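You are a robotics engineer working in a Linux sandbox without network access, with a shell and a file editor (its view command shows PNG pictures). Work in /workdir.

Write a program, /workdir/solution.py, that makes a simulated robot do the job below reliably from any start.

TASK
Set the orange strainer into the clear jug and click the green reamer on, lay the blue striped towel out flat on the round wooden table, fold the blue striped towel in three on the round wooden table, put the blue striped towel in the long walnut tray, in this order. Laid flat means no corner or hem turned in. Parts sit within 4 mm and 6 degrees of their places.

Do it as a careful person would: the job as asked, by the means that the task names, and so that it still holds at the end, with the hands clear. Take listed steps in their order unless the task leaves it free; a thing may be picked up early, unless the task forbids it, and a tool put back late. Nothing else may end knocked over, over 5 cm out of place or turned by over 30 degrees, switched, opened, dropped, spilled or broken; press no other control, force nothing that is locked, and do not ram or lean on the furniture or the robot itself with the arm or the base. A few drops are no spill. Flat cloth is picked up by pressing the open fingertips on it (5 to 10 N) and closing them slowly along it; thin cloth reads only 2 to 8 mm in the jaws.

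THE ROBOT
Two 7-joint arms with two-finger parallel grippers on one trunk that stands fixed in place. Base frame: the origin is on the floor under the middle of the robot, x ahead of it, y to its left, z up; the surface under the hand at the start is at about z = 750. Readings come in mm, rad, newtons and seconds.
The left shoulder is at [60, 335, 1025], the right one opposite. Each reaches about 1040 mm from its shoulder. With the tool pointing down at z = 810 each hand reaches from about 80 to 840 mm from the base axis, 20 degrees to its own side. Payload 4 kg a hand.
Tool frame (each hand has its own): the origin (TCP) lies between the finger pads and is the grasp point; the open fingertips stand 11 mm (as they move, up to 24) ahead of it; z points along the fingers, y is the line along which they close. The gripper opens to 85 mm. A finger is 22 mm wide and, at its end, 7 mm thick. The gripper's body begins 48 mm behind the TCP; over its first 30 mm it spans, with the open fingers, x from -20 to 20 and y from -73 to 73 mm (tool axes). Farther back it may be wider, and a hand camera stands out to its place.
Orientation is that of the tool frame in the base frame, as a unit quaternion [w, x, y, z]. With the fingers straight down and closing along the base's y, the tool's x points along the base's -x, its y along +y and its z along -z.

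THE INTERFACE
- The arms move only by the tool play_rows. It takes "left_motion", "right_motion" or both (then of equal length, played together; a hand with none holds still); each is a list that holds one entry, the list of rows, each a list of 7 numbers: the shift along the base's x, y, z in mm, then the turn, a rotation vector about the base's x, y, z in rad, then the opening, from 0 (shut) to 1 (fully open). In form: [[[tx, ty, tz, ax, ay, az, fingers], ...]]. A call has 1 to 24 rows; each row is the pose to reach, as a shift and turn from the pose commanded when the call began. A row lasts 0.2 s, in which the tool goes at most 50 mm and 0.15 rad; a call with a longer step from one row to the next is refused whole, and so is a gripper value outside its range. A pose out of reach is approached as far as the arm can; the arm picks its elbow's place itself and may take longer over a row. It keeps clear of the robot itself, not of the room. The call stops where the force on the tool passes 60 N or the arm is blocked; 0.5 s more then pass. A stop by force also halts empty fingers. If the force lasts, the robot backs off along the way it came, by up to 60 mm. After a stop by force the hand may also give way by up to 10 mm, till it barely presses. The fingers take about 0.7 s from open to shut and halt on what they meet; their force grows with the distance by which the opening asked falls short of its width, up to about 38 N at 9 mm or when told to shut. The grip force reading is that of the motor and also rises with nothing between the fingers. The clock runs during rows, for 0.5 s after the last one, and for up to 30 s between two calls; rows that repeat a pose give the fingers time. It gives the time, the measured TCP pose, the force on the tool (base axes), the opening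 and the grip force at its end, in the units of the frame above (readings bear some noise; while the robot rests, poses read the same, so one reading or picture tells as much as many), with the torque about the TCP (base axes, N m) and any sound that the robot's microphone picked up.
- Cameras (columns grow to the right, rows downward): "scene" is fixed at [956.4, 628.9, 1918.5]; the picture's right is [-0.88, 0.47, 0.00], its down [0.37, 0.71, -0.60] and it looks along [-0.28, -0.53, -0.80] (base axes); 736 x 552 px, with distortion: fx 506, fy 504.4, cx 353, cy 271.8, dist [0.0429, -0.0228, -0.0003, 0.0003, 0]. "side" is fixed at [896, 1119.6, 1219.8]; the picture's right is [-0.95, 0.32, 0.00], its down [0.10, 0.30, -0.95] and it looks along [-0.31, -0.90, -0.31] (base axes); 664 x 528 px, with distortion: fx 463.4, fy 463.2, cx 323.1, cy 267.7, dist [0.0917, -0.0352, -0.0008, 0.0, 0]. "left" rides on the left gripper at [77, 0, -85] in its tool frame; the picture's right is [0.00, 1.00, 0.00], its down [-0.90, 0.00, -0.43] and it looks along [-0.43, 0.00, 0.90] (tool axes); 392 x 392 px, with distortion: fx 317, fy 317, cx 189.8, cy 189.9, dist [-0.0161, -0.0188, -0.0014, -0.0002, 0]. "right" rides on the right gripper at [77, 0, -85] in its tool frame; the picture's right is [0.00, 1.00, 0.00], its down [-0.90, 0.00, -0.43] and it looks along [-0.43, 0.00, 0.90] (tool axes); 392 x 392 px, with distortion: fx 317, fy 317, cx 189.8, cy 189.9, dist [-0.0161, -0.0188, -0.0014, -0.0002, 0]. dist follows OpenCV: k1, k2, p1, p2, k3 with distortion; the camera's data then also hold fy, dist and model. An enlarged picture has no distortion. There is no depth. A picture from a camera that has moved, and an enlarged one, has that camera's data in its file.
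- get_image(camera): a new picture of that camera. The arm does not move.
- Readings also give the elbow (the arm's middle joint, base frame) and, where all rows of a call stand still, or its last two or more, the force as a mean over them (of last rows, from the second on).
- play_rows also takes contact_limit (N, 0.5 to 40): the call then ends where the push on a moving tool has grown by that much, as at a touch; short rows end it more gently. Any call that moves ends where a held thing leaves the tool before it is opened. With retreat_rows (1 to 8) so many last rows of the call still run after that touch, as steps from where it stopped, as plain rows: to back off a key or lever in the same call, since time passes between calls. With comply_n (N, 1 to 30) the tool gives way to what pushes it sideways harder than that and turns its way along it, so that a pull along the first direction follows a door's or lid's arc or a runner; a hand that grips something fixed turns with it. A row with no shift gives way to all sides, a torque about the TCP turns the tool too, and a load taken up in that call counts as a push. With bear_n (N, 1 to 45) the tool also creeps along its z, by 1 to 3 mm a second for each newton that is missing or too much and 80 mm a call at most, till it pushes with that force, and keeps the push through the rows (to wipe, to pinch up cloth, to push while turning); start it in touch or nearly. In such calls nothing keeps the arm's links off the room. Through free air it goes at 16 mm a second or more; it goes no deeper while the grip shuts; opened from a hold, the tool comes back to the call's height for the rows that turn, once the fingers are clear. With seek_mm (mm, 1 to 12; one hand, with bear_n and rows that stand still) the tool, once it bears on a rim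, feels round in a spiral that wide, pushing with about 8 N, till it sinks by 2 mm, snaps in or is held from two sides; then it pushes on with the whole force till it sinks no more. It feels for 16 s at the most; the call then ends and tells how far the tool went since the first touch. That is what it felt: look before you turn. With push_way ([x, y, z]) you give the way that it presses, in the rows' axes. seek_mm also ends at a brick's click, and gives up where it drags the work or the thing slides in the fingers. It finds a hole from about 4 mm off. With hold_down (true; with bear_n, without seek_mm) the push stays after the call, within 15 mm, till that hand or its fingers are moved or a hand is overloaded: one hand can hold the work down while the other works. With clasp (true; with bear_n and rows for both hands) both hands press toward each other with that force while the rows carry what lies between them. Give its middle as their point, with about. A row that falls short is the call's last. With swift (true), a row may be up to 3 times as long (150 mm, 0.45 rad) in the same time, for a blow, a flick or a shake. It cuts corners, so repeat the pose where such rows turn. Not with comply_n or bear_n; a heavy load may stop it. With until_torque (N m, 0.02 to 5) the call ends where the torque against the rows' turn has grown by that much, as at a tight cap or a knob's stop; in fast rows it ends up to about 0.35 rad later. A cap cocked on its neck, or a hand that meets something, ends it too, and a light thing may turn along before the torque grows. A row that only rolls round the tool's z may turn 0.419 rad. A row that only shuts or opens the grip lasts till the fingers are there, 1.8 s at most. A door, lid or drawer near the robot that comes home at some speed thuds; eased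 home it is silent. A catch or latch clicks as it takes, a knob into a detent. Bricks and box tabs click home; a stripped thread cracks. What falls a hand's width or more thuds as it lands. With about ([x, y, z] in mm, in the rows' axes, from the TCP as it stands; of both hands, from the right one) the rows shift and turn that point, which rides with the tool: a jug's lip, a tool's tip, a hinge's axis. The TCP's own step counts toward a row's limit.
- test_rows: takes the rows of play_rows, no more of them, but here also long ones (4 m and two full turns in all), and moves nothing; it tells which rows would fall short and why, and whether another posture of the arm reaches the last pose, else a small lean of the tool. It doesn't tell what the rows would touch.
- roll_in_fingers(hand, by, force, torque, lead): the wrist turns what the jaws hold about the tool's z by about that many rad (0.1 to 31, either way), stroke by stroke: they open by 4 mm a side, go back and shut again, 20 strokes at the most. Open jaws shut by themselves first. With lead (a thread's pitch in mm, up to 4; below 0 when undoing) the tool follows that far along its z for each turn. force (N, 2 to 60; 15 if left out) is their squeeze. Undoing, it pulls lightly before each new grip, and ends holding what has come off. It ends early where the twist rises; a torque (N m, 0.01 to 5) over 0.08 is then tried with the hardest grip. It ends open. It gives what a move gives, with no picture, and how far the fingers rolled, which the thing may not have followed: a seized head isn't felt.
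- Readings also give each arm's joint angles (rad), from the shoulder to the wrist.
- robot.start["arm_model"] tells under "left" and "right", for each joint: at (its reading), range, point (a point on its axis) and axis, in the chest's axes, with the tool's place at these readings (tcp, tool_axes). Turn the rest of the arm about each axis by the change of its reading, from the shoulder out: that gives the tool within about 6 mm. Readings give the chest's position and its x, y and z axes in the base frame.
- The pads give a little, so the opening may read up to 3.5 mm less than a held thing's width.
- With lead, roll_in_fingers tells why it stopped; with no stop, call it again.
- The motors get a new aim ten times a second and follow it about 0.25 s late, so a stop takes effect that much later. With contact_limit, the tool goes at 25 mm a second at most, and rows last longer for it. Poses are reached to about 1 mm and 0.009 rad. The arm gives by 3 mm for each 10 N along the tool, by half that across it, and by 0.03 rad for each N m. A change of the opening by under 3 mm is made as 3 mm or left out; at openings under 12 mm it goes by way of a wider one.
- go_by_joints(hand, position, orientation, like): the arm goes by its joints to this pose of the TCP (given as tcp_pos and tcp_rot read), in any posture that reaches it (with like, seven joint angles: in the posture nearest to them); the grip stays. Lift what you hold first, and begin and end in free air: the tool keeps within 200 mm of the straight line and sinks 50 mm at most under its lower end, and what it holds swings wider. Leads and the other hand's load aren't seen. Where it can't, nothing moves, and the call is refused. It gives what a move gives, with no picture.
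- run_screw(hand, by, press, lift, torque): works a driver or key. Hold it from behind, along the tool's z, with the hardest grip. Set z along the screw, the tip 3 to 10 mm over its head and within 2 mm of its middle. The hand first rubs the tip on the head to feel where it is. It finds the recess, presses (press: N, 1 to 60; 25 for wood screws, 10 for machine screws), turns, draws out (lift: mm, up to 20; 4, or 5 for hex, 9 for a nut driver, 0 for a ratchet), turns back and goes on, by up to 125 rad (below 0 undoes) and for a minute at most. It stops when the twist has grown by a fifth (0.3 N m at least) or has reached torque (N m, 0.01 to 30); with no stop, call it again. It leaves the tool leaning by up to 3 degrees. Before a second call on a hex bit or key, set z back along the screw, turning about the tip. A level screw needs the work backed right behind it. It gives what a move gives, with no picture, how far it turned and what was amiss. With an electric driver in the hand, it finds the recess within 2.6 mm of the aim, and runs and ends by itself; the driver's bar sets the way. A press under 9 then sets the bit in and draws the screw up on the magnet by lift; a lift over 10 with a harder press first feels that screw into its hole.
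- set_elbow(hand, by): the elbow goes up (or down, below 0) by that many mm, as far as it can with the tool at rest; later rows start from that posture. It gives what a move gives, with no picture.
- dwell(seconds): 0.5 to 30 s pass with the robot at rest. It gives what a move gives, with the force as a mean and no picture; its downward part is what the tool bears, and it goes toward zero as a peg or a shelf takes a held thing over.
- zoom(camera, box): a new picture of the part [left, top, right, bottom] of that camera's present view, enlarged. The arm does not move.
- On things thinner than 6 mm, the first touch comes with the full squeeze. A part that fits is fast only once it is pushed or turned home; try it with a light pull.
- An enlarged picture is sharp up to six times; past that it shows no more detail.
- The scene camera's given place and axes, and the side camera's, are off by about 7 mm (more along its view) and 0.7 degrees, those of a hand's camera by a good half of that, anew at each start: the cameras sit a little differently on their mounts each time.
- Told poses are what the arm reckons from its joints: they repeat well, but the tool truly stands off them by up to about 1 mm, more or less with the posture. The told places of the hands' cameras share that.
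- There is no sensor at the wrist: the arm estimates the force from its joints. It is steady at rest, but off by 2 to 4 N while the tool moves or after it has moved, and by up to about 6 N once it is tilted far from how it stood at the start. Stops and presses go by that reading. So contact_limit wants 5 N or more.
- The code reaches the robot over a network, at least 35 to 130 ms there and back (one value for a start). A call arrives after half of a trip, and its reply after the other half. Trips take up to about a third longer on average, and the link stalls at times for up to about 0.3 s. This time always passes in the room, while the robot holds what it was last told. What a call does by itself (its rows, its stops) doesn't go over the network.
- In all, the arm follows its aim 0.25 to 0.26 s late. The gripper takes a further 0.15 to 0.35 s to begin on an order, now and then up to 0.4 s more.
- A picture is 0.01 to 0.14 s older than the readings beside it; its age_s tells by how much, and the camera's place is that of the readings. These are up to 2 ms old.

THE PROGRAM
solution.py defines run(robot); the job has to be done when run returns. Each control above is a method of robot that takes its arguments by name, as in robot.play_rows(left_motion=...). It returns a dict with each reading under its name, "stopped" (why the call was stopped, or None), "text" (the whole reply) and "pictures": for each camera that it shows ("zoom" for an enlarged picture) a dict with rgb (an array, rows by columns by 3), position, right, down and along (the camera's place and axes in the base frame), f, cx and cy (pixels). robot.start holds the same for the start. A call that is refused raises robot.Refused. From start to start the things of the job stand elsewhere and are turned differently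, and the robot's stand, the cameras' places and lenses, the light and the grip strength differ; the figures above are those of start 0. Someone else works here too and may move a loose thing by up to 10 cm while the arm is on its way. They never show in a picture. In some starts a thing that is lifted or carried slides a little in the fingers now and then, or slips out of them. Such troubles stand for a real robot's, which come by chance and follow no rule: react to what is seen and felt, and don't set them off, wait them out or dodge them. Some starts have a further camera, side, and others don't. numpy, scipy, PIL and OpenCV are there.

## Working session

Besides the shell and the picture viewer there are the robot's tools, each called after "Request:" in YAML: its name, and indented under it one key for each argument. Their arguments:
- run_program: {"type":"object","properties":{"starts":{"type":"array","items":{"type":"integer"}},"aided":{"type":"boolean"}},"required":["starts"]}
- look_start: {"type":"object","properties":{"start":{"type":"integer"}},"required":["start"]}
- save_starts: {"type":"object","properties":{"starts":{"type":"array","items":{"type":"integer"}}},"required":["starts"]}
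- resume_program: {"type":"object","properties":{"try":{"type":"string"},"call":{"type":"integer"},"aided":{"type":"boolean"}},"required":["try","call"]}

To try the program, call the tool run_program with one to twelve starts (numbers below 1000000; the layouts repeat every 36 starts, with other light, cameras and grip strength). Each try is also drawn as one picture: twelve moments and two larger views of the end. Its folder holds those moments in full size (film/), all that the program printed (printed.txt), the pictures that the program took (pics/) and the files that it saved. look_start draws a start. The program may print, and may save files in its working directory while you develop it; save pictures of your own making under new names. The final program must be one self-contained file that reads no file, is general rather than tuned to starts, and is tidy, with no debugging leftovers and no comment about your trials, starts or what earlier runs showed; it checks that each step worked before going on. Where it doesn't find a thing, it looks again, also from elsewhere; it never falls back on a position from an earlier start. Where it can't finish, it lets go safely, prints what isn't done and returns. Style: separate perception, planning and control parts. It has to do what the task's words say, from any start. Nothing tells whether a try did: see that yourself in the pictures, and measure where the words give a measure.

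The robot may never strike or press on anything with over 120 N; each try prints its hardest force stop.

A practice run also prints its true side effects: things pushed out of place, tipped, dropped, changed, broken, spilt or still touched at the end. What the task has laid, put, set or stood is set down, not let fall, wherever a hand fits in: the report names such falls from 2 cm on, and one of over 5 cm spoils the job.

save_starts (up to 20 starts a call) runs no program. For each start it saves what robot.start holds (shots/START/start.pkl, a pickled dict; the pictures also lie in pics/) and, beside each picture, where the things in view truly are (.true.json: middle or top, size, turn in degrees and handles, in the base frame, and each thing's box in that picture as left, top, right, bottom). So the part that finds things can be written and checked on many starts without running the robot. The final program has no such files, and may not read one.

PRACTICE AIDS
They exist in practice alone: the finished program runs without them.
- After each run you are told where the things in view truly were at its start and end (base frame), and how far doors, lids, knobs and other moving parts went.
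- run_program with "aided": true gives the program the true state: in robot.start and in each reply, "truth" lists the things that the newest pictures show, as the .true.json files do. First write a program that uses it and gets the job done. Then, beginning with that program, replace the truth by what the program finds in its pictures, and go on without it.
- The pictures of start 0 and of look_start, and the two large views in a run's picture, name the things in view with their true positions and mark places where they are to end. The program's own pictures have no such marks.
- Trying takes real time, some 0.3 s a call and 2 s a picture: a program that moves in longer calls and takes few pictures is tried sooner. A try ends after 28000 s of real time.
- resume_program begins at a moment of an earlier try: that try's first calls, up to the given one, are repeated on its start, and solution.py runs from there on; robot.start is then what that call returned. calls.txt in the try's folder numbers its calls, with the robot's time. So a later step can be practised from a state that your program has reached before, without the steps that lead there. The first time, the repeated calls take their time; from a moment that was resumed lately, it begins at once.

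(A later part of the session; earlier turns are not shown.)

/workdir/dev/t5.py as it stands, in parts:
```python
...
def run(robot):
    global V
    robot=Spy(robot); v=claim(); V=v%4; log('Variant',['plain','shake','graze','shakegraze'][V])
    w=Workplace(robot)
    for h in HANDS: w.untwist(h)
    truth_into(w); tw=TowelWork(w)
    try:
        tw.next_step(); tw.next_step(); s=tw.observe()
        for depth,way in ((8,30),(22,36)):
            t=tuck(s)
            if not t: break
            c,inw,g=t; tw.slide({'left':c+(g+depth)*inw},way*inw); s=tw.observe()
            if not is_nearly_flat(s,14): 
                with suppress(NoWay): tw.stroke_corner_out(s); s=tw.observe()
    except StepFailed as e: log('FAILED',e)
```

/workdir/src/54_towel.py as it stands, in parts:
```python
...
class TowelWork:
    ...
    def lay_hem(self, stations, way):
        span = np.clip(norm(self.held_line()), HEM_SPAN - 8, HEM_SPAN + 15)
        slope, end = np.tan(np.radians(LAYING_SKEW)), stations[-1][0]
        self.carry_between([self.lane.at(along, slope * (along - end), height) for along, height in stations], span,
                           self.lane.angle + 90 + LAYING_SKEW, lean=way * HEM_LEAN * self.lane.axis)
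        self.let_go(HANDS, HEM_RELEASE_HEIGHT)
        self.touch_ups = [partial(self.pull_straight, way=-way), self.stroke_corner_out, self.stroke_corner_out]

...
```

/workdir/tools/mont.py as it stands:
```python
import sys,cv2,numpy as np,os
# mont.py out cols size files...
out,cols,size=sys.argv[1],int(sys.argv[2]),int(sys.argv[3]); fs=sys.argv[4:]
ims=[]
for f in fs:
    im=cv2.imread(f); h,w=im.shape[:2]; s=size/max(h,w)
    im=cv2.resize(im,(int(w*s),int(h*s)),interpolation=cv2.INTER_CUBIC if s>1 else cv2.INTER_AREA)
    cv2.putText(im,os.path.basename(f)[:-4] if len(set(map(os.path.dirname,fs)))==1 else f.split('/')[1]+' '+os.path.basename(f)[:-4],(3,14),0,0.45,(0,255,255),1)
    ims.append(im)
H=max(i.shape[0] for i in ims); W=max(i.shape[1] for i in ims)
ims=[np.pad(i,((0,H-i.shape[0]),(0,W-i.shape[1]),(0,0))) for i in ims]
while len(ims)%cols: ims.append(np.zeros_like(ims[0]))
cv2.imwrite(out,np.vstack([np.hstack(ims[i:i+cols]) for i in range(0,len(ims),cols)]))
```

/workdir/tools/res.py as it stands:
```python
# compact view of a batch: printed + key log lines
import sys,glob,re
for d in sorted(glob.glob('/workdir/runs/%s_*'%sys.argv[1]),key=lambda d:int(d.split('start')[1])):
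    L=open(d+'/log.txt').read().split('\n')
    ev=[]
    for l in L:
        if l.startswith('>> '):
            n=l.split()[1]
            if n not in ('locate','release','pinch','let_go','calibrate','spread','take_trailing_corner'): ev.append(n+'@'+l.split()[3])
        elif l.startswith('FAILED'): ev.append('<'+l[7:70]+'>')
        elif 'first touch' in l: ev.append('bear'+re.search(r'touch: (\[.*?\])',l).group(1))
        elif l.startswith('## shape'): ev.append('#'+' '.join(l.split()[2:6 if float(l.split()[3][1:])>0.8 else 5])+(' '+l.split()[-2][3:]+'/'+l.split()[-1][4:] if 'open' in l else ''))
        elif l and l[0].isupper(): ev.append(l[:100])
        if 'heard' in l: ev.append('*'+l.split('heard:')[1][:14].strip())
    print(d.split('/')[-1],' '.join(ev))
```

Request:
run_program:
  starts: [35,12,24,13,2,6,3,5,16,4,0,7]
  aided: true

```text
start 35: the program ran to its end; ended at 111 s after 47 calls; force stops 0; side effects: glass cloth is still touched; picture: runs/060_start35/film.png
truly, at the start (base frame, mm): press jug middle [616.0, -141.0, 784.0], turned -90.0 degrees; press strainer middle [701.0, -141.0, 767.0], turned -90.0 degrees; reamer middle [656.0, -56.0, 776.0], turned -90.0 degrees; blue striped towel middle [586.0, -368.0, 770.0], its own corners [[476.0, -325.0, 756.0], [485.0, -433.0, 753.0], [614.0, -395.0, 780.0], [683.0, -305.0, 751.0]], 24% lying open; round wooden table top [833.0, -381.0, 750.0], turned -90.0 degrees; long walnut tray inside top [721.0, -656.0, 755.0], turned -90.0 degrees; press tray middle [656.0, -101.0, 756.0], turned -90.0 degrees
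truly, at the end (base frame, mm): press jug middle [616.0, -141.0, 784.0], turned -90.0 degrees; press strainer middle [701.0, -141.0, 767.0], turned -90.0 degrees; reamer middle [656.0, -56.0, 776.0], turned -90.0 degrees; blue striped towel middle [752.0, -363.0, 1054.0], its own corners [[761.0, -217.0, 1216.0], [740.0, -495.0, 1242.0], [754.0, -504.0, 834.0], [738.0, -226.0, 843.0]], 6% lying open; round wooden table top [833.0, -381.0, 750.0], turned -90.0 degrees; long walnut tray inside top [721.0, -656.0, 755.0], turned -90.0 degrees

start 12: the program ran to its end; ended at 98 s after 39 calls; force stops 0; side effects: glass cloth is still touched; picture: runs/060_start12/film.png
truly, at the start (base frame, mm): press jug middle [616.0, -141.0, 784.0], turned -90.0 degrees; press strainer middle [701.0, -141.0, 767.0], turned -90.0 degrees; reamer middle [656.0, -56.0, 776.0], turned -90.0 degrees; blue striped towel middle [586.0, -368.0, 770.0], its own corners [[476.0, -325.0, 756.0], [485.0, -433.0, 753.0], [614.0, -395.0, 780.0], [683.0, -305.0, 751.0]], 24% lying open; round wooden table top [833.0, -381.0, 750.0], turned -90.0 degrees; long walnut tray inside top [721.0, -656.0, 755.0], turned -90.0 degrees; press tray middle [656.0, -101.0, 756.0], turned -90.0 degrees
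truly, at the end (base frame, mm): press jug middle [616.0, -141.0, 784.0], turned -90.0 degrees; press strainer middle [701.0, -141.0, 767.0], turned -90.0 degrees; reamer middle [656.0, -56.0, 776.0], turned -90.0 degrees; blue striped towel middle [720.0, -376.0, 762.0], its own corners [[547.0, -282.0, 770.0], [527.0, -418.0, 765.0], [906.0, -525.0, 751.0], [889.0, -401.0, 752.0]], 56% lying open; round wooden table top [833.0, -381.0, 750.0], turned -90.0 degrees; long walnut tray inside top [721.0, -656.0, 755.0], turned -90.0 degrees; press tray middle [656.0, -101.0, 756.0], turned -90.0 degrees; long walnut tray middle [721.0, -656.0, 762.0], turned -90.0 degrees

start 24: the program ran to its end; ended at 212 s after 81 calls; force stops 0; side effects: glass cloth is still touched; picture: runs/060_start24/film.png
truly, at the start (base frame, mm): press jug middle [666.0, 59.0, 784.0], turned -90.0 degrees; press strainer middle [751.0, 59.0, 767.0], turned -90.0 degrees; reamer middle [706.0, 144.0, 776.0], turned -90.0 degrees; blue striped towel middle [636.0, -168.0, 770.0], its own corners [[526.0, -125.0, 756.0], [535.0, -233.0, 753.0], [664.0, -195.0, 780.0], [733.0, -105.0, 751.0]], 24% lying open; round wooden table top [883.0, -181.0, 750.0], turned -90.0 degrees; long walnut tray inside top [771.0, -456.0, 755.0], turned -90.0 degrees; press tray middle [706.0, 99.0, 756.0], turned -90.0 degrees
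truly, at the end (base frame, mm): press jug middle [666.0, 59.0, 784.0], turned -90.0 degrees; press strainer middle [751.0, 59.0, 767.0], turned -90.0 degrees; reamer middle [706.0, 144.0, 776.0], turned -90.0 degrees; blue striped towel middle [549.0, -164.0, 760.0], its own corners [[539.0, 3.0, 769.0], [571.0, -11.0, 752.0], [660.0, -332.0, 753.0], [535.0, -383.0, 751.0]], 50% lying open; round wooden table top [883.0, -181.0, 750.0], turned -90.0 degrees; long walnut tray inside top [771.0, -456.0, 755.0], turned -90.0 degrees; press tray middle [706.0, 99.0, 756.0], turned -90.0 degrees; long walnut tray middle [771.0, -456.0, 762.0], turned -90.0 degrees

start 13: the program ran to its end; ended at 144 s after 58 calls; force stops 0; side effects: none; picture: runs/060_start13/film.png
truly, at the start (base frame, mm): press jug middle [666.0, 9.0, 784.0], turned -90.0 degrees; press strainer middle [751.0, 9.0, 767.0], turned -90.0 degrees; reamer middle [706.0, 94.0, 776.0], turned -90.0 degrees; blue striped towel middle [636.0, -218.0, 770.0], its own corners [[526.0, -175.0, 756.0], [535.0, -283.0, 753.0], [664.0, -245.0, 780.0], [733.0, -155.0, 751.0]], 24% lying open; round wooden table top [883.0, -231.0, 750.0], turned -90.0 degrees; long walnut tray inside top [771.0, -506.0, 755.0], turned -90.0 degrees
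truly, at the end (base frame, mm): press jug middle [666.0, 9.0, 784.0], turned -90.0 degrees; press strainer middle [751.0, 9.0, 767.0], turned -90.0 degrees; reamer middle [706.0, 94.0, 776.0], turned -90.0 degrees; blue striped towel middle [633.0, -220.0, 752.0], its own corners [[427.0, -78.0, 751.0], [413.0, -345.0, 751.0], [852.0, -368.0, 751.0], [850.0, -75.0, 751.0]], 94% lying open; round wooden table top [883.0, -231.0, 750.0], turned -90.0 degrees; long walnut tray inside top [771.0, -506.0, 755.0], turned -90.0 degrees

start 2: the program ran to its end; ended at 180 s after 75 calls; force stops 0; side effects: none; picture: runs/060_start2/film.png
truly, at the start (base frame, mm): press jug middle [616.0, -41.0, 784.0], turned -90.0 degrees; press strainer middle [701.0, -41.0, 767.0], turned -90.0 degrees; reamer middle [656.0, 44.0, 776.0], turned -90.0 degrees; blue striped towel middle [586.0, -268.0, 770.0], its own corners [[476.0, -225.0, 756.0], [485.0, -333.0, 753.0], [614.0, -295.0, 780.0], [683.0, -205.0, 751.0]], 24% lying open; round wooden table top [833.0, -281.0, 750.0], turned -90.0 degrees; long walnut tray inside top [721.0, -556.0, 755.0], turned -90.0 degrees; press tray middle [656.0, -1.0, 756.0], turned -90.0 degrees
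truly, at the end (base frame, mm): press jug middle [616.0, -41.0, 784.0], turned -90.0 degrees; press strainer middle [701.0, -41.0, 767.0], turned -90.0 degrees; reamer middle [656.0, 44.0, 776.0], turned -90.0 degrees; blue striped towel middle [579.0, -284.0, 754.0], its own corners [[386.0, -122.0, 751.0], [377.0, -408.0, 751.0], [750.0, -445.0, 753.0], [790.0, -180.0, 751.0]], 88% lying open; round wooden table top [833.0, -281.0, 750.0], turned -90.0 degrees; long walnut tray inside top [721.0, -556.0, 755.0], turned -90.0 degrees

start 6: the program ran to its end; ended at 115 s after 45 calls; force stops 0; side effects: glass cloth is still touched; picture: runs/060_start6/film.png
truly, at the start (base frame, mm): press jug middle [616.0, 59.0, 784.0], turned -90.0 degrees; press strainer middle [701.0, 59.0, 767.0], turned -90.0 degrees; reamer middle [656.0, 144.0, 776.0], turned -90.0 degrees; blue striped towel middle [586.0, -168.0, 770.0], its own corners [[476.0, -125.0, 756.0], [485.0, -233.0, 753.0], [614.0, -195.0, 780.0], [683.0, -105.0, 751.0]], 24% lying open; round wooden table top [833.0, -181.0, 750.0], turned -90.0 degrees; long walnut tray inside top [721.0, -456.0, 755.0], turned -90.0 degrees; press tray middle [656.0, 99.0, 756.0], turned -90.0 degrees
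truly, at the end (base frame, mm): press jug middle [616.0, 59.0, 784.0], turned -90.0 degrees; press strainer middle [701.0, 59.0, 767.0], turned -90.0 degrees; reamer middle [656.0, 144.0, 776.0], turned -90.0 degrees; blue striped towel middle [772.0, -166.0, 1050.0], its own corners [[763.0, -12.0, 1218.0], [769.0, -287.0, 1225.0], [787.0, -310.0, 832.0], [754.0, -35.0, 833.0]], 8% lying open; round wooden table top [833.0, -181.0, 750.0], turned -90.0 degrees; long walnut tray inside top [721.0, -456.0, 755.0], turned -90.0 degrees

start 3: the program ran to its end; ended at 176 s after 71 calls; force stops 0; side effects: none; picture: runs/060_start3/film.png
truly, at the start (base frame, mm): press jug middle [616.0, -91.0, 784.0], turned -90.0 degrees; press strainer middle [701.0, -91.0, 767.0], turned -90.0 degrees; reamer middle [656.0, -6.0, 776.0], turned -90.0 degrees; blue striped towel middle [586.0, -318.0, 770.0], its own corners [[476.0, -275.0, 756.0], [485.0, -383.0, 753.0], [614.0, -345.0, 780.0], [683.0, -255.0, 751.0]], 24% lying open; round wooden table top [833.0, -331.0, 750.0], turned -90.0 degrees; long walnut tray inside top [721.0, -606.0, 755.0], turned -90.0 degrees; press tray middle [656.0, -51.0, 756.0], turned -90.0 degrees
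truly, at the end (base frame, mm): press jug middle [616.0, -91.0, 784.0], turned -90.0 degrees; press strainer middle [701.0, -91.0, 767.0], turned -90.0 degrees; reamer middle [656.0, -6.0, 776.0], turned -90.0 degrees; blue striped towel middle [580.0, -328.0, 753.0], its own corners [[376.0, -190.0, 751.0], [374.0, -466.0, 751.0], [801.0, -471.0, 751.0], [767.0, -201.0, 751.0]], 93% lying open; round wooden table top [833.0, -331.0, 750.0], turned -90.0 degrees; long walnut tray inside top [721.0, -606.0, 755.0], turned -90.0 degrees

start 5: the program ran to its end; ended at 108 s after 45 calls; force stops 0; side effects: glass cloth is still touched; picture: runs/060_start5/film.png
truly, at the start (base frame, mm): press jug middle [616.0, -91.0, 784.0], turned -90.0 degrees; press strainer middle [701.0, -91.0, 767.0], turned -90.0 degrees; reamer middle [656.0, -6.0, 776.0], turned -90.0 degrees; blue striped towel middle [586.0, -318.0, 770.0], its own corners [[476.0, -275.0, 756.0], [485.0, -383.0, 753.0], [614.0, -345.0, 780.0], [683.0, -255.0, 751.0]], 24% lying open; round wooden table top [833.0, -331.0, 750.0], turned -90.0 degrees; long walnut tray inside top [721.0, -606.0, 755.0], turned -90.0 degrees
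truly, at the end (base frame, mm): press jug middle [616.0, -91.0, 784.0], turned -90.0 degrees; press strainer middle [701.0, -91.0, 767.0], turned -90.0 degrees; reamer middle [656.0, -6.0, 776.0], turned -90.0 degrees; blue striped towel middle [778.0, -334.0, 1064.0], its own corners [[771.0, -172.0, 1228.0], [778.0, -452.0, 1238.0], [773.0, -499.0, 863.0], [748.0, -226.0, 836.0]], 9% lying open; round wooden table top [833.0, -331.0, 750.0], turned -90.0 degrees; long walnut tray inside top [721.0, -606.0, 755.0], turned -90.0 degrees

start 16: the program ran to its end; ended at 144 s after 58 calls; force stops 0; side effects: none; picture: runs/060_start16/film.png
truly, at the start (base frame, mm): press jug middle [616.0, -141.0, 784.0], turned -90.0 degrees; press strainer middle [701.0, -141.0, 767.0], turned -90.0 degrees; reamer middle [656.0, -56.0, 776.0], turned -90.0 degrees; blue striped towel middle [586.0, -368.0, 770.0], its own corners [[476.0, -325.0, 756.0], [485.0, -433.0, 753.0], [614.0, -395.0, 780.0], [683.0, -305.0, 751.0]], 24% lying open; round wooden table top [833.0, -381.0, 750.0], turned -90.0 degrees; long walnut tray inside top [721.0, -656.0, 755.0], turned -90.0 degrees; press tray middle [656.0, -101.0, 756.0], turned -90.0 degrees
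truly, at the end (base frame, mm): press jug middle [616.0, -141.0, 784.0], turned -90.0 degrees; press strainer middle [701.0, -141.0, 767.0], turned -90.0 degrees; reamer middle [656.0, -56.0, 776.0], turned -90.0 degrees; blue striped towel middle [581.0, -381.0, 752.0], its own corners [[370.0, -232.0, 751.0], [380.0, -522.0, 752.0], [786.0, -537.0, 751.0], [808.0, -243.0, 751.0]], 97% lying open; round wooden table top [833.0, -381.0, 750.0], turned -90.0 degrees; long walnut tray inside top [721.0, -656.0, 755.0], turned -90.0 degrees; checked napkin middle [348.0, 536.0, 619.0], its own corners [[449.0, 600.0, 601.0], [445.0, 515.0, 601.0], [367.0, 398.0, 601.0], [273.0, 579.0, 605.0]], 29% lying open

start 4: the program ran to its end; ended at 144 s after 58 calls; force stops 0; side effects: none; picture: runs/060_start4/film.png
truly, at the start (base frame, mm): press jug middle [666.0, 9.0, 784.0], turned -90.0 degrees; press strainer middle [751.0, 9.0, 767.0], turned -90.0 degrees; reamer middle [706.0, 94.0, 776.0], turned -90.0 degrees; blue striped towel middle [636.0, -218.0, 770.0], its own corners [[526.0, -175.0, 756.0], [535.0, -283.0, 753.0], [664.0, -245.0, 780.0], [733.0, -155.0, 751.0]], 24% lying open; round wooden table top [883.0, -231.0, 750.0], turned -90.0 degrees; long walnut tray inside top [771.0, -506.0, 755.0], turned -90.0 degrees; press tray middle [706.0, 49.0, 756.0], turned -90.0 degrees
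truly, at the end (base frame, mm): press jug middle [666.0, 9.0, 784.0], turned -90.0 degrees; press strainer middle [751.0, 9.0, 767.0], turned -90.0 degrees; reamer middle [706.0, 94.0, 776.0], turned -90.0 degrees; blue striped towel middle [636.0, -214.0, 751.0], its own corners [[415.0, -73.0, 753.0], [426.0, -353.0, 751.0], [860.0, -355.0, 751.0], [853.0, -64.0, 751.0]], 97% lying open; round wooden table top [883.0, -231.0, 750.0], turned -90.0 degrees; long walnut tray inside top [771.0, -506.0, 755.0], turned -90.0 degrees

start 0: the program ran to its end; ended at 139 s after 57 calls; force stops 0; side effects: none; picture: runs/060_start0/film.png
truly, at the start (base frame, mm): press jug middle [566.0, -41.0, 784.0], turned -90.0 degrees; press strainer middle [651.0, -41.0, 767.0], turned -90.0 degrees; reamer middle [606.0, 44.0, 776.0], turned -90.0 degrees; blue striped towel middle [536.0, -268.0, 770.0], its own corners [[426.0, -225.0, 756.0], [435.0, -333.0, 753.0], [564.0, -295.0, 780.0], [633.0, -205.0, 751.0]], 24% lying open; round wooden table top [783.0, -281.0, 750.0], turned -90.0 degrees; long walnut tray inside top [671.0, -556.0, 755.0], turned -90.0 degrees; press tray middle [606.0, -1.0, 756.0], turned -90.0 degrees
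truly, at the end (base frame, mm): press jug middle [566.0, -41.0, 784.0], turned -90.0 degrees; press strainer middle [651.0, -41.0, 767.0], turned -90.0 degrees; reamer middle [606.0, 44.0, 776.0], turned -90.0 degrees; blue striped towel middle [524.0, -282.0, 752.0], its own corners [[365.0, -130.0, 763.0], [346.0, -407.0, 751.0], [723.0, -439.0, 751.0], [745.0, -146.0, 751.0]], 86% lying open; round wooden table top [783.0, -281.0, 750.0], turned -90.0 degrees; long walnut tray inside top [671.0, -556.0, 755.0], turned -90.0 degrees

start 7: the program ran to its end; ended at 110 s after 45 calls; force stops 0; side effects: glass cloth is still touched; picture: runs/060_start7/film.png
truly, at the start (base frame, mm): press jug middle [566.0, 9.0, 784.0], turned -90.0 degrees; press strainer middle [651.0, 9.0, 767.0], turned -90.0 degrees; reamer middle [606.0, 94.0, 776.0], turned -90.0 degrees; blue striped towel middle [536.0, -218.0, 770.0], its own corners [[426.0, -175.0, 756.0], [435.0, -283.0, 753.0], [564.0, -245.0, 780.0], [633.0, -155.0, 751.0]], 24% lying open; round wooden table top [783.0, -231.0, 750.0], turned -90.0 degrees; long walnut tray inside top [671.0, -506.0, 755.0], turned -90.0 degrees; press tray middle [606.0, 49.0, 756.0], turned -90.0 degrees
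truly, at the end (base frame, mm): press jug middle [566.0, 9.0, 784.0], turned -90.0 degrees; press strainer middle [651.0, 9.0, 767.0], turned -90.0 degrees; reamer middle [606.0, 94.0, 776.0], turned -90.0 degrees; blue striped towel middle [730.0, -217.0, 1053.0], its own corners [[720.0, -72.0, 1232.0], [723.0, -349.0, 1234.0], [735.0, -358.0, 834.0], [709.0, -85.0, 838.0]], 7% lying open; round wooden table top [783.0, -231.0, 750.0], turned -90.0 degrees; long walnut tray inside top [671.0, -506.0, 755.0], turned -90.0 degrees
```

```bash
cd /workdir; python3 tools/res.py 060 | sed 's/#1 .*#2 /#2 /; s/ Pose \[[^]]*\]//; s/stroke_corner_out/STROKE/g; s/pull_straight/PULL/g; s/take_hem@[0-9]* //g; s/ [0-9]*x[0-9]* q/ q/g; s/Peek h[01] T\[[^a-z]*top[0-9]* open[0-9.]*//g; s/Peek[^PF#<]*//g' | cut -c1-600; python3 tools/mont.py view/m.jpg 8 240 runs/060_*/h0.jpg runs/060_*/h1.jpg
```

```text
060_start0 Variant graze #2 A0.530 455x209 803/0.55 lay_inward@40 Far 500   #3 A0.840 q380x293/9/70 770/0.86 Gap D 4.8
060_start2 Variant graze #2 A0.532 444x209 803/0.55 lay_inward@42 Far 500   #3 A0.881 q373x293/26/61 784/0.90 Gap D 25.8 #4 A0.876 q373x294/27/60 784/0.89 STROKE@67 Gap D 26.9 #5 A0.863 q378x293/31/58 784/0.88 STROKE@75
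060_start3 Variant plain #2 A0.528 445x209 804/0.55 lay_inward@39 Far 500   #3 A0.919 q417x293/19/51 779/0.94 Gap D 13.6 #4 A0.917 q416x292/18/54 779/0.94 STROKE@63 Gap D 14.1 #5 A0.905 q415x291/22/54 779/0.93 STROKE@71
060_start4 Variant plain #2 A0.561 451x214 802/0.58 lay_inward@41 Far 500   #3 A0.960 q435x293/15/44 767/0.97 Gap D 3.7
060_start5 Variant shakegraze #2 A0.540 448x213 803/0.56 lay_inward@41 Far 500  <an arm fell short of its path>
060_start6 Variant shake #2 A0.533 453x209 803/0.56 lay_inward@40 Far 500  <an arm fell short of its path>
060_start7 Variant shakegraze #2 A0.533 450x213 803/0.55 lay_inward@40 Far 500  <an arm fell short of its path>
060_start12 Variant shake #2 A0.536 445x209 804/0.56 <what was held has slipped>
060_start13 Variant plain #2 A0.550 453x214 802/0.56 lay_inward@41 Far 500   #3 A0.927 q407x293/17/47 766/0.94 Gap D 3.0
060_start16 Variant graze #2 A0.542 445x212 805/0.55 lay_inward@42 Far 470   #3 A0.972 q424x299/14/70 767/0.97 Gap D 6.0
060_start24 Variant shake #2 A0.280 182x286 805/0.28 draw_out@37 #3 A0.123 178x133 784/0.35 draw_out@46 #4 A0.120 180x112 788/0.32 draw_out@56 #5 A0.108 176x107 787/0.30 lay_doubled@71 find_other_end@77 #6 A0.204 254x165 796/0.50 <the other end of the short hem was not found>
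060_start35 Variant shakegraze #2 A0.547 446x211 803/0.56 lay_inward@43 Far 470  <an arm fell short of its path>
```

View /workdir/view/m.jpg

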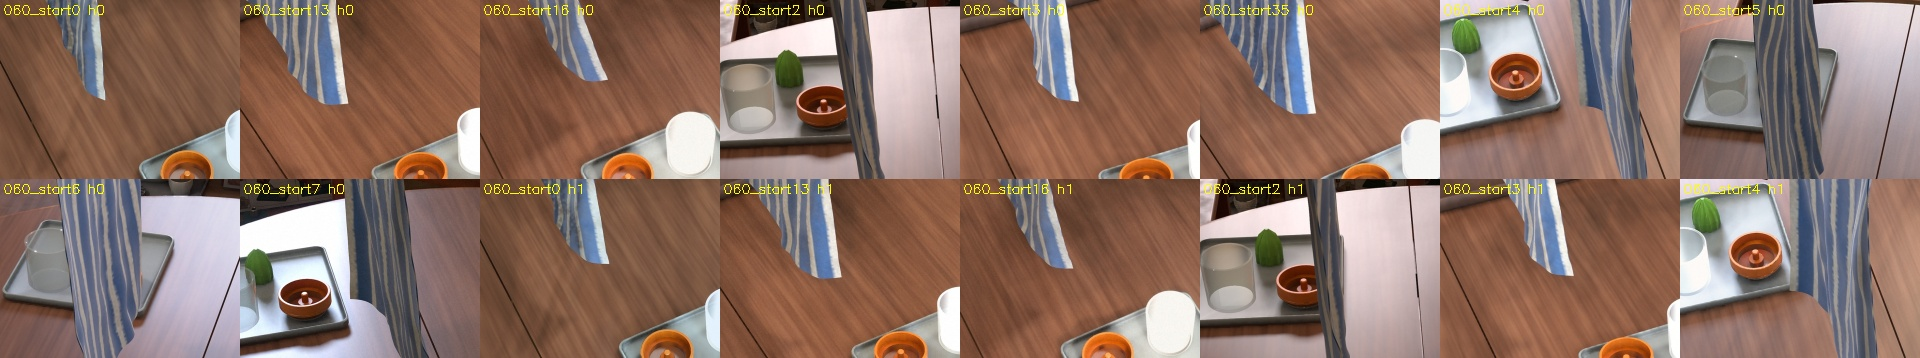

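```bash
cd /workdir && python3 tools/mont.py view/m.jpg 8 330 runs/060_start{0,2,3,13,16,4}/shape03.jpg runs/060_start24/shape0{1,2}.jpg; grep -a -A9 '>> take_hem' runs/060_start12/log.txt | cut -c1-330; grep -a -B9 'slipped' runs/059_start29/log.txt | head -12 | cut -c1-330;  grep -a -A14 '>> loosen' runs/060_start24/log.txt | cut -c1-200
```

```text
>> take_hem call 31 t76
>> pinch call 31 t76
     32   81.6 n14 | l [526.8 -38.2 971.8] F[-0.4  0.6 -0.2] w60.5 g0 s16 J30,44 | r [ 510.9 -396.7 1027.1] F[ 1.4  0.  -1.2] w59.1 g0 s3 J-4,21
     33   85.1 n14 | l [ 548.3 -287.4  804.3] F[-1.2  0.2 -0.4] w46.5 g0 s35 J35,75 | r [ 539.6 -415.9  803.5] F[ 1.5 -0.1 -0.2] w45.8 g0 s5 J-12,43
     34   87.5 n9 | l [ 548.2 -287.8  775.7] F[-0.5  0.1  3.4] w46.5 g0 s35 J35,77 | r [ 540.4 -415.7  773.6] F[0.6 0.7 6.3] w46.5 g1 s5 J-12,46
     35   88.2 n1 | l [ 548.3 -287.8  775.6] F[-1.1  0.9  5.3] w46.5 g1 s35 J35,77
     36   90.9 n1 | l [ 549.  -289.1  778.1] F[-2.   1.2  8. ] w10.8 g0 s36 J34,77 | r [ 543.2 -416.1  776.3] F[ 2.6 -0.3  8.8] w11.9 g2 s5 J-12,46
     37   91.7 n1 | l [ 548.9 -288.9  778.2] F[-2.2  0.   4.9] w11.2 g0 s36 J34,77 | r [ 541.4 -416.2  776.5] F[ 3.2 -0.5  3.8] w11.5 g1 s5 J-12,46
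     38   97.2 n1 | l [ 548.6 -289.   778. ] F[-0.8  0.5  5.6] w2.8 g6 s35 J34,76 | r [ 540.5 -415.9  776.5] F[ 1.2 -0.3  3.5] w0.0 g20 s5 J-13,46
     39   98.3 n3 | l [ 547.6 -287.7  798.2] F[-0.1 -0.9  0.4] w2.8 g6 s35 J34,75 | r [ 539.3 -415.9  798.5] F[1.8 0.9 0.1] w0.0 g20 s5 J-12,44 stopped in row 3 (right hand): the held thing left the tool; the commanded pose is now the measured one
     38   97.7 n1 | l [ 438.5 -141.5  775.7] F[ 0.2 -0.3  5.6] w2.8 g6 s22 J40,58 | r [ 442.3 -255.7  777.8] F[ 0.6 -0.7  5.1] w4.8 g3 s11 J1,44
     39   99.5 n3 | l [ 437.8 -140.5  796.5] F[-0.3 -0.4 -1.6] w2.8 g7 s22 J39,56 | r [ 441.5 -255.8  801.2] F[ 0.9 -0.7  0.5] w1.6 g27 s11 J2,41
     40  100.5 n2 | l [ 438.1 -140.2  836.4] F[ 0.9 -0.3 -1. ] w2.8 g7 s22 J39,53 | r [ 442.  -255.7  841.3] F[ 0.  -0.3  2.2] w1.6 g27 s11 J3,36
>> spread call 40 t100
     41  104.1 n15 | l [437.9 -67.2 836.3] F[-0.1 -1.7  0.4] w2.8 g6 s20 J32,47 | r [ 442.  -328.8  841. ] F[-2.1 -0.8  0.5] w1.6 g27 s13 J-4,38
>> lay_inward call 41 t104
     42  111.1 n23 | l [ 670.6  -75.3 1112.7] F[ 0.7  0.1 -1.7] w2.8 g6 s21 J29,45 | r [ 687.4 -330.5 1114.8] F[ 0.5 -2.   2.2] w1.2 g27 s26 J12,40
     43  115.6 n23 | l [338.7 -94.5 815.8] F[1.7 0.6 0.4] w2.8 g6 s28 J31,56 | r [ 350.2 -346.1  815.2] F[0.1 2.  0.7] w0.0 g22 s20 J21,39 stopped in row 20 (right hand): the held thing left the tool; the commanded pose is now the measured one
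      J [ 31.  56. -32.  74.   9.  70.  30.] [ 21.  39.  33. 114. -19.  57. -63.] [ 362.1  156.9 1260.8] [ 310.1 -243.1 1352.1]
!! lay_inward: Slipped('what was held has slipped')
FAILED what was held has slipped
>> loosen call 17 t47
>> pinch call 17 t47
     18   53.2 n18 | r [ 626.4 -211.2  802.6] F[-0.8  3.5 -0.1] w36.4 g0 s-4 J10,50
     19   55.6 n9 | r [ 627.  -210.9  775.5] F[-1.4  1.8  8.8] w36.8 g1 s-4 J10,53
     20   57.7 n1 | r [ 627.4 -208.6  777. ] F[-3.2  2.9 11.2] w13.6 g2 s-4 J10,53
     21   58.5 n1 | r [ 627.4 -209.1  776.8] F[-1.4  2.9  5.1] w13.2 g1 s-4 J10,53
     22   64.2 n1 | r [ 627.4 -209.4  776.9] F[-0.8  2.4  4.7] w4.0 g10 s-4 J10,52
     23   66.2 n3 | r [ 626.2 -211.   798.3] F[-1.   0.3  1. ] w3.2 g8 s-4 J10,50
     24   69.4 n12 | r [ 448.7 -175.9  798.7] F[-2.5  1.7  2.5] w3.2 g7 s-3 J19,35
>> let_go call 24 t69
     25   70.5 n2 | r [ 448.6 -175.3  781.5] F[-1.6  1.6  6.2] w3.2 g8 s-3 J19,37
     26   74.1 n5 | r [ 448.  -175.5  782.3] F[0.1 1.6 0.9] w62.8 g0 s-3 J19,37
     27   75.4 n3 | r [ 448.6 -176.   840.1] F[-2.6  1.4  1.7] w62.8 g0 s-3 J18,31
     28   79.2 n15 | r [ 675.  -170.1 1200.3] F[0.1 1.3 0.5] w83.6 g0 s3 J21,30
     30   81.4 n6 | r [ 492.  -170.8 1172.5] F[ 1.5 -0.1  1.7] w83.6 g0 s-0 J36,-5
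```

View /workdir/view/m.jpg

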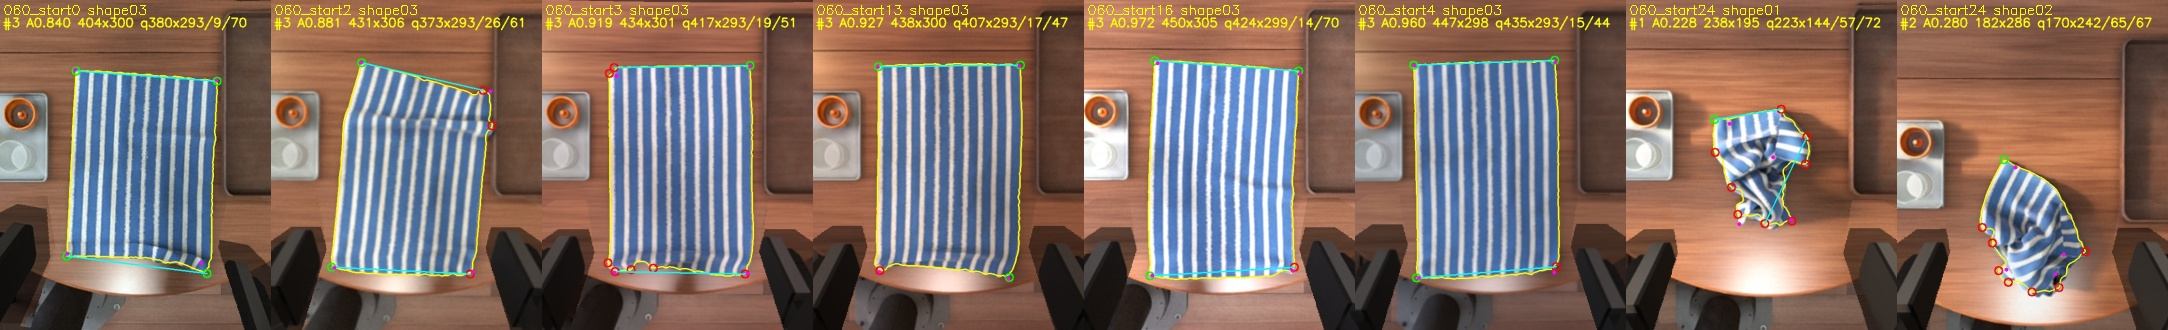

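```bash
cd /workdir && cat tools/off.py; cat /tmp/h1.py; ls runs/059_start3/pics | head -20
```

```text
# offline: rebuild shapes from saved pictures.  usage: from off import *
import sys,glob,json,re,os
src=''.join(open(f).read() for f in sorted(glob.glob('/workdir/src/*.py')))
exec(src)
np.set_printoptions(precision=1,suppress=True,linewidth=200)
from PIL import Image
def load_view(png,opening=85.):
    j=json.load(open(png[:-4]+'.json')); j['rgb']=np.array(Image.open(png).convert('RGB')); return View.from_picture(j,opening)
def right_pairs(d,hand='right'):
    fs=[f for f in sorted(glob.glob(d+'/pics/*_%s.png'%hand)) if not f.endswith('000_%s.png'%hand)]
    out=[]; i=0
    while i<len(fs)-1:
        a,b=(int(os.path.basename(f)[:3]) for f in fs[i:i+2])
        if b-a<=3: out.append(fs[i:i+2]); i+=2
        else: i+=1
    return out
FAR=Block(vec(0,2000),(10,10),0,0)
def shape_of(pair):
    vs=[load_view(f) for f in pair]; v=vs[0]; t=v.position+v.axes[2]*(TABLE_Z-v.position[2])/v.axes[2][2]
    return TowelShape(vs,t,752,FAR),vs
def draw(S,views,label=''):
    im,seen=S.grid.draw(views[0]); im2,seen2=S.grid.draw(views[-1]); im[~seen]=im2[~seen]; seen=seen|seen2
    im=(np.clip(im,0,255)*(0.5+0.5*seen[...,None])).astype(np.uint8)
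    px=lambda p:tuple(int(round(v)) for v in np.clip(S.grid.index(p),0,900)[::-1])
    for p,c in zip(S.outline,S.cut): cv2.circle(im,px(p),1,(255,0,255) if c else (255,255,0),-1)
    for c in S.corners: cv2.circle(im,px(c.place),8,(0,255,0) if c.hemmed else (255,0,0),2)
    for h in S.hems(): cv2.line(im,px(h.left),px(h.right),(0,255,255),3)
    im=np.ascontiguousarray(im[110:-110,200:-200][::-1,::-1]); cv2.putText(im,label+' '+str([int(h.length) for h in S.hems()]),(5,30),0,0.85,(255,255,0),2)
    return im[...,::-1]
def sheet(ims,cols,scale,out='/workdir/view/m.png'):
    ims=[cv2.resize(i,None,fx=scale,fy=scale,interpolation=cv2.INTER_AREA) for i in ims]
    while len(ims)%cols: ims.append(np.zeros_like(ims[0]))
    cv2.imwrite(out,np.vstack([np.hstack(ims[i:i+cols]) for i in range(0,len(ims),cols)]))
def table_of(d):
    return None
import sys; sys.path.insert(0,'/workdir/tools')
from off import *
ims=[]
for k in (0,1):
  for d in sorted(glob.glob('/workdir/runs/051_*')):
    S,vs=shape_of(right_pairs(d)[k]); ims.append(draw(S,vs,d[14:]))
sheet(ims,8,0.45)
000_left.json
000_left.png
000_right.json
000_right.png
000_scene.json
000_scene.png
000_side.json
000_side.png
006_right.json
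006_right.png
009_right.json
009_right.png
013_right.json
013_right.png
015_right.json
015_right.png
018_right.json
018_right.png
021_right.json
021_right.png
```

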